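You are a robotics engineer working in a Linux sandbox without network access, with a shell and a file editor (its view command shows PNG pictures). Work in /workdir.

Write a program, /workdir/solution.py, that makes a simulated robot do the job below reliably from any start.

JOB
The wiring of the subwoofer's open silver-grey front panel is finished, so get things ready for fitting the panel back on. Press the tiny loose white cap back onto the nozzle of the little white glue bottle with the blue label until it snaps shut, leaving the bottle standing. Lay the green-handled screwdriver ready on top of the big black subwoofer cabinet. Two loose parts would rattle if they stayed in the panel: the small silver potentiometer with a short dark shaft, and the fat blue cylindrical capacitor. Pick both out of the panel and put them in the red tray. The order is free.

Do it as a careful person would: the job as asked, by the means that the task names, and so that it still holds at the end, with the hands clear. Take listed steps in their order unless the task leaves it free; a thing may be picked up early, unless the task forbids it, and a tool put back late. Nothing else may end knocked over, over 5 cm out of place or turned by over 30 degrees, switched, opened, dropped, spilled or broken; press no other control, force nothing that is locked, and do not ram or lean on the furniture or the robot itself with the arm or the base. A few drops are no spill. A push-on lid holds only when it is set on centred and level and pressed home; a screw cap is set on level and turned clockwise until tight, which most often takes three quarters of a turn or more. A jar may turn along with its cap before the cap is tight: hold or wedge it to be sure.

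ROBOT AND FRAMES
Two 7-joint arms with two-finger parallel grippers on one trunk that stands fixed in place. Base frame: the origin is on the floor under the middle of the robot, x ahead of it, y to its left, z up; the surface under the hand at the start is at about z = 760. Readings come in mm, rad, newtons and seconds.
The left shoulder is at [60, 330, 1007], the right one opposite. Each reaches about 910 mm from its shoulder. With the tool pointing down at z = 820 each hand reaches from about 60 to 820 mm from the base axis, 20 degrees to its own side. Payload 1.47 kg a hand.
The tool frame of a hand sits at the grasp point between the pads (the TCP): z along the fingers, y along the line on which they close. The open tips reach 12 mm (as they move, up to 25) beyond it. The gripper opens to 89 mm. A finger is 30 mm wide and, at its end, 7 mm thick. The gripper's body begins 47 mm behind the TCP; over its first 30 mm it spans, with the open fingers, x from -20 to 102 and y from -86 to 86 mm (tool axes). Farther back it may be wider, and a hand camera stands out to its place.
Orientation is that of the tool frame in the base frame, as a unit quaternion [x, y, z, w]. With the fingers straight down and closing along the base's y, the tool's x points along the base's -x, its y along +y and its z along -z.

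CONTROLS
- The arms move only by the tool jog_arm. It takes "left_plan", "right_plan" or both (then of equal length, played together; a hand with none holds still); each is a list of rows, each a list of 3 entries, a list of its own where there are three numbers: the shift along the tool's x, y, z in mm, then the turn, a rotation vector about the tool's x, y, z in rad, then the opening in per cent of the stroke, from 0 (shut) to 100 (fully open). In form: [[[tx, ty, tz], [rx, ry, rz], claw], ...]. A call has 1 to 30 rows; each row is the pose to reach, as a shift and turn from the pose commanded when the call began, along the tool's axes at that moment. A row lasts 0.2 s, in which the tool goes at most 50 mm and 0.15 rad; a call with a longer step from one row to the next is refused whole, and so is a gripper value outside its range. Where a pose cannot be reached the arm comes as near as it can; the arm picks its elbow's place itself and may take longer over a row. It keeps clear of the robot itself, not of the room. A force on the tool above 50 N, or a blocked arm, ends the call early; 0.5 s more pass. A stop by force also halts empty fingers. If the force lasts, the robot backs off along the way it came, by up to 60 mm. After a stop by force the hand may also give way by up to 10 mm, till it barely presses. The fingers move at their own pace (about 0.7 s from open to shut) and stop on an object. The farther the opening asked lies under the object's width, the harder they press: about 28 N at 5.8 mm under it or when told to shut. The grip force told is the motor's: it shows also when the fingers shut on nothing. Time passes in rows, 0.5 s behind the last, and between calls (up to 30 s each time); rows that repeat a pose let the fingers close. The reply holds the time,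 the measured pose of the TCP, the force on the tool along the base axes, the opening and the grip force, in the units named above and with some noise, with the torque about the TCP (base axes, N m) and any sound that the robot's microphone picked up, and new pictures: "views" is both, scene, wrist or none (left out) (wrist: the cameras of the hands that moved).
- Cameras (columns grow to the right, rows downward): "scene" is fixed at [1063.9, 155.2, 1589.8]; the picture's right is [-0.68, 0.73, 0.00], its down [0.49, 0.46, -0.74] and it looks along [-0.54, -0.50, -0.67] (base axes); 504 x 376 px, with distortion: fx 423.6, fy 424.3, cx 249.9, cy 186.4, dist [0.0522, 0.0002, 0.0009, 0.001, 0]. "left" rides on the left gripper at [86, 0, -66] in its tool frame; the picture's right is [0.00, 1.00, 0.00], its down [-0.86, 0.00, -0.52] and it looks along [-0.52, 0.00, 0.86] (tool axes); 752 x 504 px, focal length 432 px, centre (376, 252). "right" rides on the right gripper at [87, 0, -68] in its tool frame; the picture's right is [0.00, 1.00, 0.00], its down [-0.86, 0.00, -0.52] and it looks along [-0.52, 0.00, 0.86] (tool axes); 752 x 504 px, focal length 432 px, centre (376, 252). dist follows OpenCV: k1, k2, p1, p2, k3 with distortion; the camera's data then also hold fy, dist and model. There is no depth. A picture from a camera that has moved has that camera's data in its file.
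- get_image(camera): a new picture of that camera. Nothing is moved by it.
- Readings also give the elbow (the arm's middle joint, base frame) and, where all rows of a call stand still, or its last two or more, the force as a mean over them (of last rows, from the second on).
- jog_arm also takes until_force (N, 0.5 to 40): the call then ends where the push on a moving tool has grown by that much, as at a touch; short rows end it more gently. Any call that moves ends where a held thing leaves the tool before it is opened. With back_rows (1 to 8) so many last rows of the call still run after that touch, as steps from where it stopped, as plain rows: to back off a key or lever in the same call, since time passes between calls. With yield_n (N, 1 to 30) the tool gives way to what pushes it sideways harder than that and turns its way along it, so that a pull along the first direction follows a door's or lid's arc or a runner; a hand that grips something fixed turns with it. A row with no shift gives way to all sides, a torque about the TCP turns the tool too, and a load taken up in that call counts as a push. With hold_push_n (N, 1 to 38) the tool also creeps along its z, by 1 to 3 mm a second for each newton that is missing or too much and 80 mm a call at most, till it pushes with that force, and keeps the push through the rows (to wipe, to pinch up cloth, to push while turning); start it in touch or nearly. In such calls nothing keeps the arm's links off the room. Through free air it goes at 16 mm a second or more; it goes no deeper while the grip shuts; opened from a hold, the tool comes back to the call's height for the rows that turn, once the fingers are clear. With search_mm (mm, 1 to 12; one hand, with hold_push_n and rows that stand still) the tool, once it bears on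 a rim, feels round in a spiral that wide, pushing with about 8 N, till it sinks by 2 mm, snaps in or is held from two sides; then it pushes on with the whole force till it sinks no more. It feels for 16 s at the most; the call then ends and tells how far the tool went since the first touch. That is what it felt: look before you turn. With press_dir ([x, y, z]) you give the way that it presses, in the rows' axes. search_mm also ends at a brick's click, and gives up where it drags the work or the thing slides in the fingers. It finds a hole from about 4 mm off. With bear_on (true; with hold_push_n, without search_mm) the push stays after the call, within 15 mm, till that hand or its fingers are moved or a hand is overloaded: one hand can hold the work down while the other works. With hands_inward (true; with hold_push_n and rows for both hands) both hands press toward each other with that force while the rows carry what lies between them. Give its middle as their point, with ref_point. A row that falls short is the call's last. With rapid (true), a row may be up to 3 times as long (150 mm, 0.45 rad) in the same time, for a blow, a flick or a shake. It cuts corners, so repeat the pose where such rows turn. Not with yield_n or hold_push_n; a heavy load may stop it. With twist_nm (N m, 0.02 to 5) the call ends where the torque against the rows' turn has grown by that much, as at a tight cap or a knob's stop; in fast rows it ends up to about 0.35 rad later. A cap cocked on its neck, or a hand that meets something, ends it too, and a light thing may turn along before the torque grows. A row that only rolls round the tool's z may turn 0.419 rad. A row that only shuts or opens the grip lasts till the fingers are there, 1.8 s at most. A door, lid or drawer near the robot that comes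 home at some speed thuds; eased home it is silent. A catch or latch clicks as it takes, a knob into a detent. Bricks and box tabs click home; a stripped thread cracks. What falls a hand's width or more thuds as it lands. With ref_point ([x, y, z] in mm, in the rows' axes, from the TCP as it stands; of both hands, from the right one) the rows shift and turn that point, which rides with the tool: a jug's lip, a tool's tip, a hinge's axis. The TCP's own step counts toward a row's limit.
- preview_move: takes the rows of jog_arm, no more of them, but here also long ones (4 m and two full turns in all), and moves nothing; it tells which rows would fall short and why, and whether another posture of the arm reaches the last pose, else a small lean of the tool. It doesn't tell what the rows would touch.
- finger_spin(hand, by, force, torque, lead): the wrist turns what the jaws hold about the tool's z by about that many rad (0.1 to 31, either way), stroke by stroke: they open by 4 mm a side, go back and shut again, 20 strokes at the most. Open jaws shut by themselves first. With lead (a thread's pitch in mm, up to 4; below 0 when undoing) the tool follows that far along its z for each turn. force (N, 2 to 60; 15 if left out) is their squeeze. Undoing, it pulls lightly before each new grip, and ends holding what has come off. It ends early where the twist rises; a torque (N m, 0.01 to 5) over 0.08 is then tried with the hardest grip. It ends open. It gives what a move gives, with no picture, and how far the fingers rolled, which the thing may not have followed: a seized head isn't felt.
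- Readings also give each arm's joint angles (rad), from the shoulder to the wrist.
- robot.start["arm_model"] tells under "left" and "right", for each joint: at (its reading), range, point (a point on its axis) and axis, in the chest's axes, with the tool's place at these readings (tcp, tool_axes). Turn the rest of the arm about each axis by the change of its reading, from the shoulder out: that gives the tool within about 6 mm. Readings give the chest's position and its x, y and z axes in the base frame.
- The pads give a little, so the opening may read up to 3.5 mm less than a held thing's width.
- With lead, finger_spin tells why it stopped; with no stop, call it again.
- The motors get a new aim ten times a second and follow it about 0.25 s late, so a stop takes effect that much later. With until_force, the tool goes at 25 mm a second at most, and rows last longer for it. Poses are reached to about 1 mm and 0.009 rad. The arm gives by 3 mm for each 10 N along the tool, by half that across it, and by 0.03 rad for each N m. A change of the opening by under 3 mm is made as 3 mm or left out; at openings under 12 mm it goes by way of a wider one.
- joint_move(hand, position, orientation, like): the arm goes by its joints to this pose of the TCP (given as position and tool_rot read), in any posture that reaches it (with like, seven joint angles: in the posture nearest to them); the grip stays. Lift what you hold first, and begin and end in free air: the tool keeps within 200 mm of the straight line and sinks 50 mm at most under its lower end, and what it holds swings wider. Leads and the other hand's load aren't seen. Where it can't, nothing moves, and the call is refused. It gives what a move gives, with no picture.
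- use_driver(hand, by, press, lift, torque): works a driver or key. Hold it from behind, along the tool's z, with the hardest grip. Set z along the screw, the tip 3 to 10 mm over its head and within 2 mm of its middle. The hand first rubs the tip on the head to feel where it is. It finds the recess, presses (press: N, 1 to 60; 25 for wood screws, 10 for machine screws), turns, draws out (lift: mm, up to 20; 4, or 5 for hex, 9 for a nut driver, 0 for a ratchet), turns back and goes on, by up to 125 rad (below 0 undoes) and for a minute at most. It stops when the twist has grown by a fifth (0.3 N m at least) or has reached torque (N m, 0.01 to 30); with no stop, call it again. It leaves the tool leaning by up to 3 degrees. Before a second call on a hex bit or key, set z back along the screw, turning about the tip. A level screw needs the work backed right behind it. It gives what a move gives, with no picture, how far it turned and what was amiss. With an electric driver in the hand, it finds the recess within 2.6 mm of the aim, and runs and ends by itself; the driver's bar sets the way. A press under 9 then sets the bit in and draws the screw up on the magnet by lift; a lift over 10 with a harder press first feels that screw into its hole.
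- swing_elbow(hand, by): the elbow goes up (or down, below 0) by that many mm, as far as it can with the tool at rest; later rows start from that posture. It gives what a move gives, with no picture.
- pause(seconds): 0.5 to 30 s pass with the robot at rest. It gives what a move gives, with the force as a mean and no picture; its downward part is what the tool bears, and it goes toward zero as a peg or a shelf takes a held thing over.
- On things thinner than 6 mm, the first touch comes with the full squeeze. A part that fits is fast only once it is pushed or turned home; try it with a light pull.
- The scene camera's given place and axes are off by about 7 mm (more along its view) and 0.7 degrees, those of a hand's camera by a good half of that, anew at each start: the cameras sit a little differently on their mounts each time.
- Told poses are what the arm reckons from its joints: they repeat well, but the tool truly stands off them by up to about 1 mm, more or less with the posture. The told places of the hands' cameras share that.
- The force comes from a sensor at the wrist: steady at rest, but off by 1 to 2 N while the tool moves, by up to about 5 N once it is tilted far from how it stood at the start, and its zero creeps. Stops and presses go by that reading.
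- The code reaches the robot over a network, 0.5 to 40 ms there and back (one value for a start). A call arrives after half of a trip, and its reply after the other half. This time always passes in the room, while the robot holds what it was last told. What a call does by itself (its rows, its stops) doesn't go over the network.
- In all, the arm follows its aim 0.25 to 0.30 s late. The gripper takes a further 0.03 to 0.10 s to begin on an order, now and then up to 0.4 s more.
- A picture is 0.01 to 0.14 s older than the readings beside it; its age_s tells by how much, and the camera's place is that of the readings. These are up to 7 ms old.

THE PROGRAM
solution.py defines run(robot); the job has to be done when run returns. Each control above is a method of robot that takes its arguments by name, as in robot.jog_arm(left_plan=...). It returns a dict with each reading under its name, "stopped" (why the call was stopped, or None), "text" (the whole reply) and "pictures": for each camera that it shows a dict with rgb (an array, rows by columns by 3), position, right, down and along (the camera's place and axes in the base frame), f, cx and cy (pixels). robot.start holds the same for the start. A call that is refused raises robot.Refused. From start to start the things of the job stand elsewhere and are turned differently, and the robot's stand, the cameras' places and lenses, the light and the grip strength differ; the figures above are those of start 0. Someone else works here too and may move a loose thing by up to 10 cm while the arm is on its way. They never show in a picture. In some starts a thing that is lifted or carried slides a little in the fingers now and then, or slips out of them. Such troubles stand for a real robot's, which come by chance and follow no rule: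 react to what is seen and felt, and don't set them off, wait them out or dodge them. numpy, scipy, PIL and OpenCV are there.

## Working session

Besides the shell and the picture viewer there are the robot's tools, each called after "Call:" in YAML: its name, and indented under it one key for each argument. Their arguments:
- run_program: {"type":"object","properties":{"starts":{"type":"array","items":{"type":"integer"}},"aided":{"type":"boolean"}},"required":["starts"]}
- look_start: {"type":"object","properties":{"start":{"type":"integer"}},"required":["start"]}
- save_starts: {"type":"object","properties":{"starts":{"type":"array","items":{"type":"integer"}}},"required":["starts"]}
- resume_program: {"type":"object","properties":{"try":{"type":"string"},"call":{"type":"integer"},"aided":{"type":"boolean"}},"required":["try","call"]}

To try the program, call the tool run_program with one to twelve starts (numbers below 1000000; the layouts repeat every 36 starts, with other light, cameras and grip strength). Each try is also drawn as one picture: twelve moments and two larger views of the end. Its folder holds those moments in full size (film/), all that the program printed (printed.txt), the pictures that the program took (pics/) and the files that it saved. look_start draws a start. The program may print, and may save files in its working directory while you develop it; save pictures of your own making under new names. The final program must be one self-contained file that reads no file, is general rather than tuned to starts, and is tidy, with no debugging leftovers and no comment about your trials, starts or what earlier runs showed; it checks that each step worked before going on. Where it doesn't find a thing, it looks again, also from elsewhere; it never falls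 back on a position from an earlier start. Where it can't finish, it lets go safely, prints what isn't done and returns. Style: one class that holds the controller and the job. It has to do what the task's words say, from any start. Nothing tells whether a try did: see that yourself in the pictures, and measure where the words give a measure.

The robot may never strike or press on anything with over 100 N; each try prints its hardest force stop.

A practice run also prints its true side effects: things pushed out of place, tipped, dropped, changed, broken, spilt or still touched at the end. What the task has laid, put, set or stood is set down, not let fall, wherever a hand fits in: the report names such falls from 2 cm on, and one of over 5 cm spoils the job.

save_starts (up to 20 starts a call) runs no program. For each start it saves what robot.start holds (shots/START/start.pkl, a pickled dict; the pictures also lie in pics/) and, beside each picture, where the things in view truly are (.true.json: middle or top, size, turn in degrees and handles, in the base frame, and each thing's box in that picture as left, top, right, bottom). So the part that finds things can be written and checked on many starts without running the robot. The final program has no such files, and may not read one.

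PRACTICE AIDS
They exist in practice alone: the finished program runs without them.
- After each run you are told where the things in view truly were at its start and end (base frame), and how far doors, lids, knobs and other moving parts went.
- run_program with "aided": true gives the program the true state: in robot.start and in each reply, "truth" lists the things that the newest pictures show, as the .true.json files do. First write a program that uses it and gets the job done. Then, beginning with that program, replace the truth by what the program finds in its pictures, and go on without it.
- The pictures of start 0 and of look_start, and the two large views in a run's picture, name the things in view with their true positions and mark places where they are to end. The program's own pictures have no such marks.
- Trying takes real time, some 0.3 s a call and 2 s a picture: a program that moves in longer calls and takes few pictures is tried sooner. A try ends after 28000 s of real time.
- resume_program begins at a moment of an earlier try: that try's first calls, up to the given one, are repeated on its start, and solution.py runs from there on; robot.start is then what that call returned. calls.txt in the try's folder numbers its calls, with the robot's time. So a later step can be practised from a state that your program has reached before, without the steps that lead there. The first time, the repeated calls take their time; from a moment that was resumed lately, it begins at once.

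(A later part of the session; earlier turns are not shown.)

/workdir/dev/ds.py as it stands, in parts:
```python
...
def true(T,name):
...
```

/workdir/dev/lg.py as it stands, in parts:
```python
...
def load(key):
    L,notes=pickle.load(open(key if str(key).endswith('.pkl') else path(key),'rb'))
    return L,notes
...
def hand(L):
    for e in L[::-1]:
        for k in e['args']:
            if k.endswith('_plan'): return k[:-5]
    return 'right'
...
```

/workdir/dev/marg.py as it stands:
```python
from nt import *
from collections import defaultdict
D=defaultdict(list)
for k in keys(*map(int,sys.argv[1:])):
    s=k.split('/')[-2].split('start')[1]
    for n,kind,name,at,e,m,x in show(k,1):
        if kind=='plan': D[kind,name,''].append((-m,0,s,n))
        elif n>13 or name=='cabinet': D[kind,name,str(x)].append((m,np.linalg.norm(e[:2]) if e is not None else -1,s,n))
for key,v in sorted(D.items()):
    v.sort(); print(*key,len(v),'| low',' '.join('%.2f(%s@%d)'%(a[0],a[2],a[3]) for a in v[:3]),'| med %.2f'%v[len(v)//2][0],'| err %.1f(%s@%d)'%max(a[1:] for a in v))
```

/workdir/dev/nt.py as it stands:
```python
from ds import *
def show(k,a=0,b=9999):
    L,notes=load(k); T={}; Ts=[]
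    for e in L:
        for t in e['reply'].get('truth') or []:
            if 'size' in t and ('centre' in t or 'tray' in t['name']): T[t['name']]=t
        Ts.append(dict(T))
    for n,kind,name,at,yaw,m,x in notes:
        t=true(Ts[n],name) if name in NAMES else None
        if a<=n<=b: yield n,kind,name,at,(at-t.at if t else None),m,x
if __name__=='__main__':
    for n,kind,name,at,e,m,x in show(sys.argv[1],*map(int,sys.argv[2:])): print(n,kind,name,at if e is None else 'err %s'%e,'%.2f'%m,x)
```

```bash
cd /workdir/dev && python3 ana.py 31 | sed -E 's/(pot|C) slid@[0-9]+ \[[^]]*\];? ?//g' | cut -c1-330; python3 - <<'E'
from lg import *
for k,a,b in(('31:17',72,77),('31:151220',64,69),('31:122416',76,81)):
    L,_=load(k); h=hand(L); print(k)
    for e in L[a:b]:
        r=e['reply']; print(e['n'],e['stack'][-3:-1],np.array(r[h+'_joint angles']).round(2).tolist(),r[h+'_position'])
for s in(172823,79210,17,151220,122416):
    L,_=load('31:%d'%s); h=hand(L)
    print(s,'least elbow outside the forced lock: %.2f'%min(e['reply'][h+'_joint angles'][3] for e in L[3:] if h+'_joint angles' in e['reply'] and not(e['stack'][0]=='lay_screwdriver' and(e['stack'][1:3] in(['set_down','move'],['set_down']) or 'untwist' in e['stack']))))
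E
python3 marg.py 31 | grep plan
```

```text
031_start17 l ++++ touch 1 F7@40 cap slid@28 [-1.1  0.3  0.3  9. ]; cap slid@32 [ 1.  -0.1  0.5 -9. ]; snap@40(7N); sd slid@62 [-3.1  0.9  3.4  3. ]; sd slid@63 [-3.   0.4  2.5  3. ]; 
031_start79210 r ++++ touch 1 F7@33 snap@33(7N); sd slid@53 [-3.   0.7  0.8  0. ]; 
031_start122416 l ++++ touch 1 F11@36 snap@36(11N); sd slid@58 [-0.8 -0.2  2.2  4. ]; 
031_start151220 r ++++ touch 1 F7@33 snap@33(7N); sd slid@54 [-2.8  1.1  4.3  3. ]; 
031_start172823 r ++++ touch 1 F16@40 snap@40(15N); sd slid@62 [ 2.7  0.4 -0.2  1. ]; 
31:17
72 ['untwist', 'cross_to'] [0.03, 1.3, -0.3, -0.07, -0.03, 1.29, 0.51] [857.1, 359.4, 1074.0]
73 ['inspect', 'untwist'] [-0.04, -0.45, -0.01, 2.03, -0.01, 1.21, 0.01] [479.1, 349.9, 1161.0]
74 ['travel', 'cross_to'] [-0.04, 0.46, -0.02, 1.14, 0.01, 0.83, -0.01] [799.9, 362.9, 1175.6]
75 ['travel', 'move'] [-0.04, 0.46, -0.01, 1.14, 0.02, 0.83, -0.01] [799.3, 364.8, 1177.5]
76 ['inspect', 'move'] [-0.08, 0.33, -0.02, 1.33, 0.04, 0.76, -0.06] [769.5, 390.3, 1177.0]
31:151220
64 ['untwist', 'cross_to'] [0.06, 1.25, 0.24, -0.06, -0.16, 1.43, -0.16] [830.4, -276.5, 1070.9]
65 ['inspect', 'untwist'] [0.06, -0.45, 0.0, 2.04, 0.0, 1.2, -0.0] [478.9, -300.8, 1159.6]
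66 ['travel', 'cross_to'] [0.06, 0.28, 0.01, 1.4, -0.01, 0.75, 0.0] [755.5, -279.3, 1176.6]
67 ['travel', 'move'] [0.06, 0.27, 0.01, 1.42, -0.0, 0.74, 0.0] [754.7, -280.7, 1177.1]
68 ['inspect', 'move'] [0.1, 0.16, 0.02, 1.56, -0.05, 0.7, 0.08] [724.4, -254.3, 1176.9]
31:122416
76 ['untwist', 'cross_to'] [-0.07, 1.24, -0.19, -0.06, -0.1, 1.52, 0.56] [807.8, 438.6, 1070.7]
77 ['inspect', 'untwist'] [-0.12, -0.45, -0.01, 2.04, -0.01, 1.2, 0.01] [475.5, 388.3, 1159.9]
78 ['travel', 'cross_to'] [-0.13, 0.48, -0.02, 0.99, 0.02, 1.13, -0.01] [759.7, 427.4, 1180.9]
79 ['travel', 'move'] [-0.12, 0.48, -0.02, 1.0, 0.01, 1.13, -0.01] [758.5, 427.2, 1182.5]
80 ['inspect', 'move'] [-0.17, 0.34, -0.03, 1.2, 0.04, 1.06, -0.06] [727.5, 452.0, 1181.9]
172823 least elbow outside the forced lock: 0.36
79210 least elbow outside the forced lock: 0.41
17 least elbow outside the forced lock: 0.17
151220 least elbow outside the forced lock: 0.15
122416 least elbow outside the forced lock: 0.14
plan delivery  21 | low -6.79(151220@114) -5.04(79210@83) -3.85(122416@98) | med -1.83 | err 0.0(79210@106)
plan plan_grasp  20 | low -20.27(172823@54) -17.93(79210@45) -12.88(17@55) | med -6.49 | err 0.0(79210@97)
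```

```bash
cd /workdir/dev && python3 - <<'E'
from lg import *
for s,lock in((172823,70),(79210,61),(17,72),(151220,64),(122416,76)):
    L,_=load('31:%d'%s); h=hand(L)
    up=max(e['n'] for e in L[1:] if e['stack'][0]=='lay_screwdriver' and 'release' in e['stack'])
    print(s,'least elbow outside calls %d-%d: %.2f'%(up+1,lock,min(e['reply'][h+'_joint angles'][3] for e in L[3:] if not up<e['n']<=lock)))
E
cp main.py main_v5.py; cp main.py ../solution.py; python3 -m py_compile ../solution.py; awk 'length>120' ../solution.py | wc -l; grep -nc "truth\|open(\|pickle\|imwrite" ../solution.py; grep -n "^class \|^def \|print(" ../solution.py; python3 -c "print([(s,s%36) for s in [388853+7201*k for k in range(12)]])"
```

```text
172823 least elbow outside calls 67-70: 0.87
79210 least elbow outside calls 58-61: 0.86
17 least elbow outside calls 68-72: 0.89
151220 least elbow outside calls 59-64: 0.93
122416 least elbow outside calls 63-76: 0.92
0
0
37:class Workbench:
1092:                print(f"{label}: {trouble}")
1109:            print("Not done:", label)
1112:def run(robot):
[(388853, 17), (396054, 18), (403255, 19), (410456, 20), (417657, 21), (424858, 22), (432059, 23), (439260, 24), (446461, 25), (453662, 26), (460863, 27), (468064, 28)]
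```

Call:
run_program:
  starts: [388853,396054,403255,410456,417657,424858,432059,439260,446461,453662,460863,468064]

```text
start 388853: the program ran to its end; ended at 328 s after 141 calls; force stops 0; side effects: none; picture: runs/032_start388853/film.png
truly, at the start (base frame, mm): instant glue bottle middle [838.0, 39.0, 811.0], turned 78.0 degrees; green screwdriver middle [810.0, -31.0, 774.0], turned -45.0 degrees; subwoofer cabinet middle [883.0, 351.0, 880.0], turned -32.0 degrees; loose potentiometer middle [694.0, 163.0, 783.0], turned -45.0 degrees; red scrap tray top [459.0, 347.0, 763.0], turned -45.0 degrees; blue capacitor middle [743.0, 98.0, 784.0], turned 45.0 degrees
truly, at the end (base frame, mm): instant glue bottle middle [837.0, 39.0, 811.0], turned 78.0 degrees; green screwdriver middle [907.0, 379.0, 1004.0], turned 26.0 degrees; subwoofer cabinet middle [883.0, 351.0, 880.0], turned -32.0 degrees; loose potentiometer middle [444.0, 363.0, 776.0], turned -135.0 degrees; red scrap tray top [460.0, 347.0, 763.0], turned -45.0 degrees; blue capacitor middle [475.0, 330.0, 775.0], turned 47.0 degrees; red scrap tray middle [460.0, 347.0, 772.0], turned -45.0 degrees; red solder spool middle [544.0, 293.0, 800.0], turned 155.0 degrees; black key fob middle [418.0, 545.0, 764.0], turned -80.0 degrees; satellite speaker middle [628.0, 490.0, 836.0], turned 152.0 degrees; speaker mains cord middle [619.0, 296.0, 716.0]; white speaker wire middle [684.0, 479.0, 776.0]; black motorbike key middle [261.0, 587.0, 763.0], turned -45.0 degrees; speaker switch middle [439.0, 207.0, 626.0], turned to -11.0 degrees (shut -11.0, open 11.0); bunch of keys middle [325.0, 695.0, 766.0], turned -45.0 degrees; black phone middle [424.0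, 706.0, 764.0], turned 35.0 degrees
truly, parts that move: speaker switch turns from -11 (shut) to 11 (open) degrees: -11 at the start, -11 to -11 on the way, -11 at the end

start 396054: the program ran to its end; ended at 287 s after 121 calls; force stops 0; side effects: none; picture: runs/032_start396054/film.png
truly, at the start (base frame, mm): instant glue bottle middle [788.0, 77.0, 811.0], turned -105.0 degrees; green screwdriver middle [739.0, 39.0, 774.0], turned -45.0 degrees; subwoofer cabinet middle [812.0, 422.0, 880.0], turned -32.0 degrees; loose potentiometer middle [624.0, 234.0, 783.0], turned -45.0 degrees; red scrap tray top [389.0, 417.0, 763.0], turned -45.0 degrees; blue capacitor middle [672.0, 168.0, 784.0], turned 45.0 degrees
truly, at the end (base frame, mm): instant glue bottle middle [787.0, 77.0, 811.0], turned -105.0 degrees; green screwdriver middle [830.0, 463.0, 1004.0], turned 38.0 degrees; subwoofer cabinet middle [812.0, 422.0, 880.0], turned -32.0 degrees; loose potentiometer middle [372.0, 435.0, 776.0], turned -135.0 degrees; red scrap tray top [389.0, 417.0, 763.0], turned -45.0 degrees; blue capacitor middle [408.0, 401.0, 775.0], turned -115.0 degrees; red scrap tray middle [389.0, 417.0, 772.0], turned -45.0 degrees; red solder spool middle [474.0, 364.0, 800.0], turned 155.0 degrees; black key fob middle [347.0, 616.0, 764.0], turned -80.0 degrees; satellite speaker middle [557.0, 561.0, 836.0], turned 152.0 degrees; speaker mains cord middle [549.0, 366.0, 716.0]; white speaker wire middle [613.0, 550.0, 776.0]; black motorbike key middle [191.0, 658.0, 763.0], turned -45.0 degrees; satellite speaker middle [508.0, 771.0, 836.0], turned 162.0 degrees; satellite speaker middle [600.0, 709.0, 836.0], turned 155.0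 degrees; black phone middle [353.0, 776.0, 764.0], turned 35.0 degrees
truly, parts that move: speaker switch turns from -11 (shut) to 11 (open) degrees: -11 at the start, -11 to -11 on the way, -11 at the end

start 403255: the program ran to its end; ended at 293 s after 114 calls; force stops 0; side effects: none; picture: runs/032_start403255/film.png
truly, at the start (base frame, mm): instant glue bottle middle [556.0, -511.0, 811.0], turned 169.0 degrees; green screwdriver middle [500.0, -545.0, 774.0], turned -90.0 degrees; subwoofer cabinet middle [823.0, -326.0, 880.0], turned -78.0 degrees; loose potentiometer middle [556.0, -326.0, 783.0], turned -90.0 degrees; red scrap tray top [520.0, -30.0, 763.0], turned -90.0 degrees; blue capacitor middle [544.0, -407.0, 784.0], turned 0.0 degrees; glue cap middle [460.0, -520.0, 766.0], turned -90.0 degrees; lilac signal wire middle [577.0, -416.0, 796.0]; lilac signal wire middle [582.0, -417.0, 796.0]; lilac signal wire middle [586.0, -418.0, 797.0]; red test probe middle [443.0, -581.0, 766.0], turned 90.0 degrees; black test probe middle [458.0, -586.0, 766.0], turned 90.0 degrees; lilac wire middle [597.0, -384.0, 792.0]; silver front panel middle [561.0, -367.0, 785.0], turned -105.0 degrees
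truly, at the end (base frame, mm): instant glue bottle middle [556.0, -510.0, 811.0], turned 169.0 degrees; green screwdriver middle [788.0, -356.0, 1004.0], turned -157.0 degrees; subwoofer cabinet middle [823.0, -326.0, 880.0], turned -78.0 degrees; loose potentiometer middle [521.0, -9.0, 776.0], turned -2.0 degrees; red scrap tray top [521.0, -30.0, 763.0], turned -90.0 degrees; blue capacitor middle [520.0, -52.0, 775.0], turned 0.0 degrees; red solder spool middle [542.0, -128.0, 800.0], turned 110.0 degrees; red scrap tray middle [521.0, -30.0, 772.0], turned -90.0 degrees; speaker mains cord middle [597.0, -179.0, 716.0]; satellite speaker middle [740.0, -48.0, 836.0], turned 107.0 degrees; speaker switch middle [407.0, -114.0, 626.0], turned to -11.0 degrees (shut -11.0, open 11.0); ribbon cable wire middle [657.0, -319.0, 831.0]; black key fob middle [631.0, 140.0, 764.0], turned -125.0 degrees; ribbon cable wire middle [659.0, -321.0, 831.0]; ribbon cable wire middle [660.0, -323.0, 832.0]; ribbon cable wire middle [661.0, -325.0, 833.0]
truly, parts that move: speaker switch turns from -11 (shut) to 11 (open) degrees: -11 at the start, -11 to -11 on the way, -11 at the end

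start 410456: the program ran to its end; ended at 294 s after 119 calls; force stops 0; side effects: none; picture: runs/032_start410456/film.png
truly, at the start (base frame, mm): instant glue bottle middle [547.0, -487.0, 811.0], turned -42.0 degrees; green screwdriver middle [500.0, -495.0, 774.0], turned -90.0 degrees; subwoofer cabinet middle [823.0, -276.0, 880.0], turned -78.0 degrees; loose potentiometer middle [556.0, -276.0, 783.0], turned -90.0 degrees; red scrap tray top [520.0, 20.0, 763.0], turned -90.0 degrees; blue capacitor middle [544.0, -357.0, 784.0], turned 0.0 degrees; red solder spool middle [542.0, -78.0, 800.0], turned 110.0 degrees; red scrap tray middle [520.0, 20.0, 772.0], turned -90.0 degrees
truly, at the end (base frame, mm): instant glue bottle middle [548.0, -487.0, 811.0], turned -42.0 degrees; green screwdriver middle [863.0, -262.0, 1004.0], turned 13.0 degrees; subwoofer cabinet middle [823.0, -276.0, 880.0], turned -78.0 degrees; loose potentiometer middle [518.0, 45.0, 776.0], turned -151.0 degrees; red scrap tray top [520.0, 20.0, 763.0], turned -90.0 degrees; blue capacitor middle [517.0, -3.0, 775.0], turned -3.0 degrees; red solder spool middle [542.0, -78.0, 800.0], turned 110.0 degrees; red scrap tray middle [520.0, 20.0, 772.0], turned -90.0 degrees; speaker mains cord middle [597.0, -129.0, 716.0]; satellite speaker middle [740.0, 2.0, 836.0], turned 107.0 degrees; ribbon cable wire middle [657.0, -269.0, 831.0]; ribbon cable wire middle [659.0, -271.0, 831.0]; ribbon cable wire middle [660.0, -273.0, 832.0]; ribbon cable wire middle [661.0, -275.0, 833.0]; silver front panel middle [561.0, -317.0, 785.0], turned -105.0 degrees; speaker switch middle [407.0, -64.0, 626.0], turned to -11.0 degrees (shut -11.0, open 11.0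)
truly, parts that move: speaker switch turns from -11 (shut) to 11 (open) degrees: -11 at the start, -11 to -11 on the way, -11 at the end

start 417657: the program ran to its end; ended at 315 s after 128 calls; force stops 0; side effects: none; picture: runs/032_start417657/film.png
truly, at the start (base frame, mm): instant glue bottle middle [567.0, -490.0, 811.0], turned 24.0 degrees; green screwdriver middle [500.0, -495.0, 774.0], turned -90.0 degrees; subwoofer cabinet middle [823.0, -276.0, 880.0], turned -78.0 degrees; loose potentiometer middle [556.0, -276.0, 783.0], turned -90.0 degrees; red scrap tray top [520.0, 20.0, 763.0], turned -90.0 degrees; blue capacitor middle [544.0, -357.0, 784.0], turned 0.0 degrees
truly, at the end (base frame, mm): instant glue bottle middle [568.0, -490.0, 811.0], turned 24.0 degrees; green screwdriver middle [867.0, -270.0, 1004.0], turned 14.0 degrees; subwoofer cabinet middle [823.0, -276.0, 880.0], turned -78.0 degrees; loose potentiometer middle [522.0, 48.0, 776.0], turned 77.0 degrees; red scrap tray top [520.0, 20.0, 763.0], turned -90.0 degrees; blue capacitor middle [522.0, -3.0, 775.0], turned 2.0 degrees; red solder spool middle [542.0, -78.0, 800.0], turned 110.0 degrees; red scrap tray middle [520.0, 20.0, 772.0], turned -90.0 degrees; satellite speaker middle [740.0, 2.0, 836.0], turned 107.0 degrees; speaker mains cord middle [597.0, -129.0, 716.0]; ribbon cable wire middle [657.0, -269.0, 831.0]; ribbon cable wire middle [659.0, -271.0, 831.0]; ribbon cable wire middle [660.0, -273.0, 832.0]; ribbon cable wire middle [661.0, -275.0, 833.0]; white speaker wire middle [773.0, -45.0, 776.0]; silver front panel middle [561.0, -317.0, 785.0], turned -105.0 degrees
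truly, parts that move: speaker switch turns from -11 (shut) to 11 (open) degrees: -11 at the start, -11 to -11 on the way, -11 at the end

start 424858: the program ran to its end; ended at 523 s after 214 calls; force stops 0; side effects: none; picture: runs/032_start424858/film.png
truly, at the start (base frame, mm): instant glue bottle middle [735.0, 154.0, 811.0], turned -36.0 degrees; green screwdriver middle [704.0, 75.0, 774.0], turned -45.0 degrees; subwoofer cabinet middle [777.0, 457.0, 880.0], turned -32.0 degrees; loose potentiometer middle [588.0, 269.0, 783.0], turned -45.0 degrees; red scrap tray top [353.0, 453.0, 763.0], turned -45.0 degrees; blue capacitor middle [637.0, 204.0, 784.0], turned 45.0 degrees
truly, at the end (base frame, mm): instant glue bottle middle [735.0, 154.0, 811.0], turned -36.0 degrees; green screwdriver middle [794.0, 494.0, 1004.0], turned 58.0 degrees; subwoofer cabinet middle [777.0, 457.0, 880.0], turned -32.0 degrees; loose potentiometer middle [339.0, 469.0, 776.0], turned 42.0 degrees; red scrap tray top [354.0, 453.0, 763.0], turned -45.0 degrees; blue capacitor middle [369.0, 438.0, 775.0], turned 45.0 degrees; red solder spool middle [438.0, 399.0, 800.0], turned 155.0 degrees; red scrap tray middle [354.0, 453.0, 772.0], turned -45.0 degrees; speaker mains cord middle [513.0, 402.0, 716.0]; satellite speaker middle [521.0, 596.0, 836.0], turned 152.0 degrees; ribbon cable wire middle [655.0, 345.0, 831.0]; ribbon cable wire middle [657.0, 346.0, 831.0]; ribbon cable wire middle [660.0, 345.0, 832.0]; ribbon cable wire middle [662.0, 344.0, 833.0]; silver front panel middle [620.0, 244.0, 785.0], turned -60.0 degrees; white speaker wire middle [578.0, 585.0, 776.0]
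truly, parts that move: speaker switch turns from -11 (shut) to 11 (open) degrees: -11 at the start, -11 to -11 on the way, -11 at the end
cap on the glue bottle: the cap slipped out of the fingers

start 432059: the program ran to its end; ended at 305 s after 122 calls; force stops 0; side effects: none; picture: runs/032_start432059/film.png
truly, at the start (base frame, mm): instant glue bottle middle [643.0, -504.0, 811.0], turned 123.0 degrees; green screwdriver middle [600.0, -495.0, 774.0], turned -90.0 degrees; subwoofer cabinet middle [923.0, -276.0, 880.0], turned -78.0 degrees; loose potentiometer middle [656.0, -276.0, 783.0], turned -90.0 degrees; red scrap tray top [620.0, 20.0, 763.0], turned -90.0 degrees; blue capacitor middle [644.0, -357.0, 784.0], turned 0.0 degrees
truly, at the end (base frame, mm): instant glue bottle middle [643.0, -504.0, 811.0], turned 123.0 degrees; green screwdriver middle [961.0, -257.0, 1004.0], turned 3.0 degrees; subwoofer cabinet middle [923.0, -276.0, 880.0], turned -78.0 degrees; loose potentiometer middle [623.0, -4.0, 776.0], turned 99.0 degrees; red scrap tray top [620.0, 20.0, 763.0], turned -90.0 degrees; blue capacitor middle [622.0, 48.0, 775.0], turned -89.0 degrees; red solder spool middle [642.0, -78.0, 800.0], turned 110.0 degrees; red scrap tray middle [620.0, 20.0, 772.0], turned -90.0 degrees; satellite speaker middle [840.0, 3.0, 836.0], turned 107.0 degrees; speaker mains cord middle [697.0, -129.0, 716.0]; black key fob middle [731.0, 190.0, 764.0], turned -125.0 degrees; ribbon cable wire middle [757.0, -269.0, 831.0]; speaker switch middle [507.0, -64.0, 626.0], turned to -11.0 degrees (shut -11.0, open 11.0); ribbon cable wire middle [759.0, -271.0, 831.0]; ribbon cable wire middle [760.0, -273.0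, 832.0]; ribbon cable wire middle [761.0, -275.0, 833.0]
truly, parts that move: speaker switch turns from -11 (shut) to 11 (open) degrees: -11 at the start, -11 to -11 on the way, -11 at the end; multimeter dial turns from -50 (shut) to 50 (open) degrees: -0 at the start, -0 to -0 on the way, -0 at the end; wire stripper handle turns from -62 (shut) to 4 (open) degrees: 0 at the start, 0 to 0 on the way, 0 at the end

start 439260: the program ran to its end; ended at 303 s after 121 calls; force stops 0; side effects: none; picture: runs/032_start439260/film.png
truly, at the start (base frame, mm): instant glue bottle middle [729.0, 113.0, 811.0], turned -166.0 degrees; green screwdriver middle [704.0, 75.0, 774.0], turned -45.0 degrees; subwoofer cabinet middle [777.0, 457.0, 880.0], turned -32.0 degrees; loose potentiometer middle [588.0, 269.0, 783.0], turned -45.0 degrees; red scrap tray top [353.0, 453.0, 763.0], turned -45.0 degrees; blue capacitor middle [637.0, 204.0, 784.0], turned 45.0 degrees; red solder spool middle [438.0, 399.0, 800.0], turned 155.0 degrees; red scrap tray middle [353.0, 453.0, 772.0], turned -45.0 degrees; satellite speaker middle [521.0, 596.0, 836.0], turned 152.0 degrees
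truly, at the end (base frame, mm): instant glue bottle middle [730.0, 112.0, 811.0], turned -166.0 degrees; green screwdriver middle [797.0, 498.0, 1004.0], turned 38.0 degrees; subwoofer cabinet middle [777.0, 457.0, 880.0], turned -32.0 degrees; loose potentiometer middle [336.0, 471.0, 776.0], turned -137.0 degrees; red scrap tray top [354.0, 453.0, 763.0], turned -45.0 degrees; blue capacitor middle [372.0, 435.0, 775.0], turned -136.0 degrees; red solder spool middle [438.0, 399.0, 800.0], turned 155.0 degrees; red scrap tray middle [354.0, 453.0, 772.0], turned -45.0 degrees; speaker mains cord middle [513.0, 402.0, 716.0]; satellite speaker middle [521.0, 596.0, 836.0], turned 152.0 degrees; ribbon cable wire middle [655.0, 345.0, 831.0]; ribbon cable wire middle [657.0, 345.0, 831.0]; ribbon cable wire middle [662.0, 344.0, 833.0]; silver front panel middle [620.0, 244.0, 785.0], turned -60.0 degrees; lilac wire middle [658.0, 257.0, 792.0]; white speaker wire middle [578.0, 585.0, 776.0]
truly, parts that move: speaker switch turns from -11 (shut) to 11 (open) degrees: -11 at the start, -11 to -11 on the way, -11 at the end

start 446461: the program ran to its end; ended at 334 s after 131 calls; force stops 0; side effects: none; picture: runs/032_start446461/film.png
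truly, at the start (base frame, mm): instant glue bottle middle [752.0, 147.0, 811.0], turned 134.0 degrees; green screwdriver middle [704.0, 75.0, 774.0], turned -45.0 degrees; subwoofer cabinet middle [777.0, 457.0, 880.0], turned -32.0 degrees; loose potentiometer middle [588.0, 269.0, 783.0], turned -45.0 degrees; red scrap tray top [353.0, 453.0, 763.0], turned -45.0 degrees; blue capacitor middle [637.0, 204.0, 784.0], turned 45.0 degrees; red solder spool middle [438.0, 399.0, 800.0], turned 155.0 degrees; red scrap tray middle [353.0, 453.0, 772.0], turned -45.0 degrees
truly, at the end (base frame, mm): instant glue bottle middle [753.0, 147.0, 811.0], turned 134.0 degrees; green screwdriver middle [799.0, 494.0, 1004.0], turned 58.0 degrees; subwoofer cabinet middle [777.0, 457.0, 880.0], turned -32.0 degrees; loose potentiometer middle [370.0, 434.0, 776.0], turned -51.0 degrees; red scrap tray top [353.0, 453.0, 763.0], turned -45.0 degrees; blue capacitor middle [337.0, 469.0, 775.0], turned -134.0 degrees; red scrap tray middle [353.0, 453.0, 772.0], turned -45.0 degrees; black key fob middle [312.0, 651.0, 764.0], turned -80.0 degrees; red solder spool middle [438.0, 399.0, 800.0], turned 155.0 degrees; satellite speaker middle [521.0, 596.0, 836.0], turned 152.0 degrees; black motorbike key middle [155.0, 693.0, 763.0], turned -45.0 degrees; bunch of keys middle [219.0, 801.0, 766.0], turned -45.0 degrees; speaker mains cord middle [513.0, 402.0, 716.0]; black phone middle [318.0, 812.0, 764.0], turned 35.0 degrees; satellite speaker middle [472.0, 806.0, 836.0], turned 162.0 degrees; satellite speaker middle [565.0, 745.0, 836.0], turned 155.0 degrees
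truly, parts that move: black pincers handle turns from -4 (shut) to 22 (open) degrees: 0 at the start, 0 to 0 on the way, 0 at the end; long-nose pliers handle turns from 0 (shut) to 22 (open) degrees: 0 at the start, 0 to 0 on the way, 0 at the end; speaker switch turns from -11 (shut) to 11 (open) degrees: -11 at the start, -11 to -11 on the way, -11 at the end

start 453662: the program ran to its end; ended at 290 s after 115 calls; force stops 0; side effects: none; picture: runs/032_start453662/film.png
truly, at the start (base frame, mm): instant glue bottle middle [548.0, -491.0, 811.0], turned 38.0 degrees; green screwdriver middle [500.0, -495.0, 774.0], turned -90.0 degrees; subwoofer cabinet middle [823.0, -276.0, 880.0], turned -78.0 degrees; loose potentiometer middle [556.0, -276.0, 783.0], turned -90.0 degrees; red scrap tray top [520.0, 20.0, 763.0], turned -90.0 degrees; blue capacitor middle [544.0, -357.0, 784.0], turned 0.0 degrees; red solder spool middle [542.0, -78.0, 800.0], turned 110.0 degrees; red scrap tray middle [520.0, 20.0, 772.0], turned -90.0 degrees
truly, at the end (base frame, mm): instant glue bottle middle [548.0, -491.0, 811.0], turned 37.0 degrees; green screwdriver middle [865.0, -263.0, 1004.0], turned 12.0 degrees; subwoofer cabinet middle [823.0, -276.0, 880.0], turned -78.0 degrees; loose potentiometer middle [520.0, 48.0, 776.0], turned -178.0 degrees; red scrap tray top [521.0, 20.0, 763.0], turned -90.0 degrees; blue capacitor middle [523.0, 0.0, 775.0], turned 5.0 degrees; red solder spool middle [542.0, -78.0, 800.0], turned 110.0 degrees; red scrap tray middle [521.0, 20.0, 772.0], turned -90.0 degrees; speaker mains cord middle [597.0, -129.0, 716.0]; satellite speaker middle [740.0, 2.0, 836.0], turned 107.0 degrees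; ribbon cable wire middle [657.0, -269.0, 831.0]; ribbon cable wire middle [659.0, -271.0, 831.0]; ribbon cable wire middle [660.0, -273.0, 832.0]; ribbon cable wire middle [661.0, -275.0, 833.0]; white speaker wire middle [773.0, -45.0, 776.0]; silver front panel middle [561.0, -317.0, 785.0], turned -105.0 degrees
truly, parts that move: speaker switch turns from -11 (shut) to 11 (open) degrees: -11 at the start, -11 to -11 on the way, -11 at the end

start 460863: the program ran to its end; ended at 290 s after 118 calls; force stops 0; side effects: none; picture: runs/032_start460863/film.png
truly, at the start (base frame, mm): instant glue bottle middle [805.0, 79.0, 811.0], turned -173.0 degrees; green screwdriver middle [739.0, 39.0, 774.0], turned -45.0 degrees; subwoofer cabinet middle [812.0, 422.0, 880.0], turned -32.0 degrees; loose potentiometer middle [624.0, 234.0, 783.0], turned -45.0 degrees; red scrap tray top [389.0, 417.0, 763.0], turned -45.0 degrees; blue capacitor middle [672.0, 168.0, 784.0], turned 45.0 degrees
truly, at the end (base frame, mm): instant glue bottle middle [806.0, 79.0, 811.0], turned -173.0 degrees; green screwdriver middle [834.0, 462.0, 1004.0], turned 37.0 degrees; subwoofer cabinet middle [812.0, 422.0, 880.0], turned -32.0 degrees; loose potentiometer middle [372.0, 432.0, 776.0], turned -131.0 degrees; red scrap tray top [389.0, 418.0, 763.0], turned -45.0 degrees; blue capacitor middle [409.0, 403.0, 775.0], turned -132.0 degrees; red solder spool middle [474.0, 364.0, 800.0], turned 155.0 degrees; red scrap tray middle [389.0, 418.0, 772.0], turned -45.0 degrees; speaker mains cord middle [549.0, 366.0, 716.0]; satellite speaker middle [557.0, 561.0, 836.0], turned 152.0 degrees; ribbon cable wire middle [690.0, 310.0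, 831.0]; ribbon cable wire middle [693.0, 310.0, 831.0]; ribbon cable wire middle [695.0, 309.0, 832.0]; ribbon cable wire middle [698.0, 309.0, 833.0]; silver front panel middle [656.0, 208.0, 785.0], turned -60.0 degrees; lilac wire middle [693.0, 222.0, 792.0]
truly, parts that move: speaker switch turns from -11 (shut) to 11 (open) degrees: -11 at the start, -11 to -11 on the way, -11 at the end

start 468064: the program ran to its end; ended at 274 s after 116 calls; force stops 0; side effects: none; picture: runs/032_start468064/film.png
truly, at the start (base frame, mm): instant glue bottle middle [823.0, 16.0, 811.0], turned 110.0 degrees; green screwdriver middle [810.0, -32.0, 774.0], turned -45.0 degrees; subwoofer cabinet middle [883.0, 351.0, 880.0], turned -33.0 degrees; loose potentiometer middle [694.0, 163.0, 783.0], turned -45.0 degrees; red scrap tray top [460.0, 346.0, 763.0], turned -45.0 degrees; blue capacitor middle [743.0, 97.0, 784.0], turned 45.0 degrees
truly, at the end (base frame, mm): instant glue bottle middle [823.0, 16.0, 811.0], turned 110.0 degrees; green screwdriver middle [900.0, 390.0, 1004.0], turned 29.0 degrees; subwoofer cabinet middle [883.0, 351.0, 880.0], turned -33.0 degrees; loose potentiometer middle [444.0, 363.0, 776.0], turned -135.0 degrees; red scrap tray top [460.0, 346.0, 763.0], turned -45.0 degrees; blue capacitor middle [477.0, 327.0, 775.0], turned 46.0 degrees; red scrap tray middle [460.0, 346.0, 772.0], turned -45.0 degrees; red solder spool middle [544.0, 293.0, 800.0], turned 155.0 degrees; black key fob middle [418.0, 545.0, 764.0], turned -80.0 degrees; satellite speaker middle [628.0, 490.0, 836.0], turned 152.0 degrees; speaker mains cord middle [619.0, 295.0, 716.0]; white speaker wire middle [684.0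, 479.0, 776.0]; speaker switch middle [439.0, 207.0, 626.0], turned to -11.0 degrees (shut -11.0, open 11.0); bunch of keys middle [326.0, 695.0, 766.0], turned -45.0 degrees; black phone middle [424.0, 705.0, 764.0], turned 35.0 degrees; ribbon cable wire middle [761.0, 239.0, 831.0]
truly, parts that move: speaker switch turns from -11 (shut) to 11 (open) degrees: -11 at the start, -11 to -11 on the way, -11 at the end
```

```bash
cd /workdir/dev && cmp main.py ../solution.py && echo same; python3 capchk.py 32; ls ../runs | tail -15; cat capchk.py
```

```text
same
031_start17
031_start172823
031_start79210
032_start388853
032_start396054
032_start403255
032_start410456
032_start417657
032_start424858
032_start432059
032_start439260
032_start446461
032_start453662
032_start460863
032_start468064
import sys,glob,json,cv2,numpy as np
def bottle(s):
    for f in glob.glob(f'/workdir/shots/{s%36}/pics/*.true.json'):
        j=json.load(open(f)); j=j['things'] if isinstance(j,dict) else j
        for t in j:
            if 'glue bottle' in t['name']: return np.r_[t['centre'][:2],848.]
ims=[]
for d in sorted(glob.glob('/workdir/runs/%03d_*'%int(sys.argv[1])),key=lambda f:int(f.split('start')[1])):
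    s=int(d.split('start')[1]); b=bottle(s); best=None
    for f in sorted(glob.glob(d+'/pics/*.png'))[16:]:
        c=json.load(open(f[:-3]+'json')); r=b-c['position']; q=np.array([c['right'],c['down'],c['along']])@r
        u,v=q[:2]/q[2]*c['f']+[c['cx'],c['cy']]; h=int(26*c['f']/q[2]); sc=np.hypot(*r[:2])/(r@r)
        if q[2]>0 and h<u<752-h and h<v<330 and (best is None or sc>best[0]): best=sc,f,int(u),int(v),h
    _,f,u,v,h=best; im=cv2.resize(cv2.imread(f)[v-h:v+h,u-h:u+h],(200,200),interpolation=cv2.INTER_CUBIC)
    cv2.putText(im,'%d@%s'%(s,f.split('/')[-1][:3]),(3,12),0,.4,(0,0,255),1); ims.append(im)
while len(ims)%6: ims.append(ims[0]*0)
cv2.imwrite('v1.png',np.vstack([np.hstack(ims[i:i+6]) for i in range(0,len(ims),6)]))
```

View /workdir/dev/v1.png

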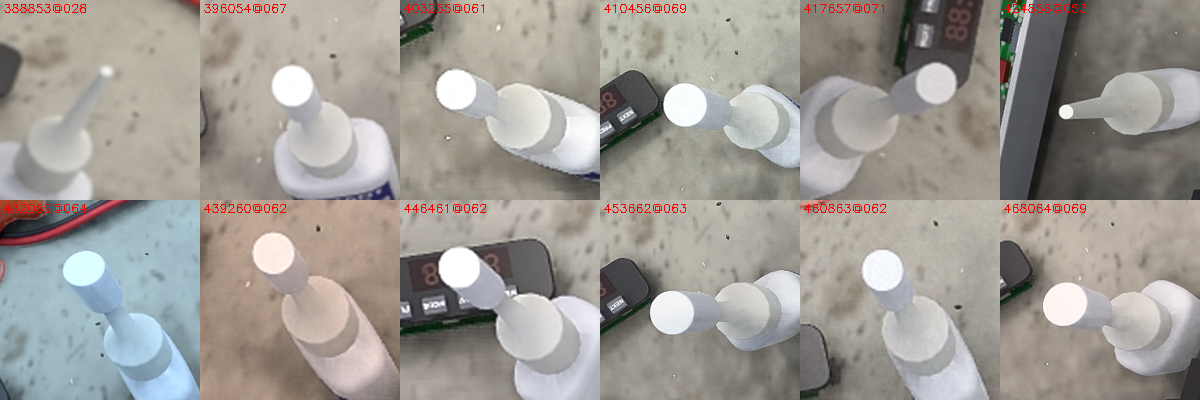

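```bash
cd /workdir/runs; for d in 032_*; do echo "== $d"; cat $d/printed.txt | head -10; grep -i -c "click\|snap" $d/calls.txt; done; ls 032_start424858; head -5 032_start424858/calls.txt
```

```text
== 032_start388853
0
== 032_start396054
0
== 032_start403255
0
== 032_start410456
0
== 032_start417657
0
== 032_start424858
cap on the glue bottle: the cap slipped out of the fingers
0
== 032_start432059
0
== 032_start439260
0
== 032_start446461
0
== 032_start453662
0
== 032_start460863
0
== 032_start468064
0
calls.txt
film
film.png
pics
printed.txt
solution.py
1 5.6 s joint_move
2 9.1 s joint_move
3 11.7 s jog_arm
4 13.0 s jog_arm
5 14.8 s jog_arm
```

```bash
cd /workdir/dev; cat > capall.py <<'EOF'
import sys,glob,json,cv2,numpy as np
def bottle(s):
    for f in glob.glob(f'/workdir/shots/{s%36}/pics/*.true.json'):
        j=json.load(open(f)); j=j['things'] if isinstance(j,dict) else j
        for t in j:
            if 'glue bottle' in t['name']: return np.r_[t['centre'][:2],848.]
ims=[]
for s in map(int,sys.argv[2:]):
    d='/workdir/runs/%03d_start%d'%(int(sys.argv[1]),s); b=bottle(s)
    print(s,[f.split('/')[-1][:-4] for f in sorted(glob.glob(d+'/pics/*.png'))])
    for f in sorted(glob.glob(d+'/pics/*.png')):
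        c=json.load(open(f[:-3]+'json')); r=b-c['position']; q=np.array([c['right'],c['down'],c['along']])@r
        u,v=q[:2]/q[2]*c['f']+[c['cx'],c['cy']]; h=int(32*c['f']/q[2])
        if q[2]>0 and h<u<752-h and h<v<504-h and 'scene' not in f:
            u,v=int(u),int(v)
            im=cv2.resize(cv2.imread(f)[v-h:v+h,u-h:u+h],(150,150),interpolation=cv2.INTER_CUBIC)
            cv2.putText(im,'%d@%s'%(s,f.split('/')[-1][:3]),(3,12),0,.4,(0,0,255),1); ims.append(im)
    while len(ims)%9: ims.append(ims[0]*0)
cv2.imwrite('v2.png',np.vstack([np.hstack(ims[i:i+9]) for i in range(0,len(ims),9)]))
EOF
python3 capall.py 32 388853 424858
```

```text
388853 ['000_left', '000_right', '000_scene', '006_left', '007_left', '008_left', '011_left', '013_left', '014_left', '017_left', '018_left', '019_left', '022_left', '023_left', '024_left', '027_left', '028_left', '029_left', '032_left', '033_left', '034_left', '037_left', '039_left', '040_left', '043_left', '044_left', '045_left', '048_left', '050_left', '051_left', '054_left', '063_left', '065_left', '066_left', '067_left', '070_left', '089_left', '091_left', '092_left', '094_left', '096_left', '097_left', '100_left', '115_left', '116_left', '117_left', '119_left', '121_left', '122_left', '124_left', '125_left', '127_left', '129_left', '137_left', '146_left', '147_left', '149_left', '151_left', '152_left', '153_left', '156_left', '164_left', '172_left', '174_left', '175_left']
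424858 ['000_left', '000_right', '000_scene', '006_left', '007_left', '008_left', '011_left', '013_left', '014_left', '017_left', '018_left', '019_left', '022_left', '023_left', '024_left', '027_left', '037_left', '039_left', '040_left', '043_left', '044_left', '045_left', '048_left', '049_left', '050_left', '053_left', '070_left', '071_left', '072_left', '075_left', '095_left', '096_left', '097_left', '100_left', '115_left', '116_left', '117_left', '120_left', '135_left', '136_left', '137_left', '140_left', '148_left', '169_left', '171_left', '172_left', '174_left', '175_left', '176_left', '179_left', '192_left', '193_left', '194_left', '197_left', '198_left', '199_left', '201_left', '202_left', '203_left', '208_left', '215_left', '224_left', '225_left', '226_left', '229_left', '230_left', '231_left', '233_left', '241_left', '252_left', '253_left', '254_left']
```

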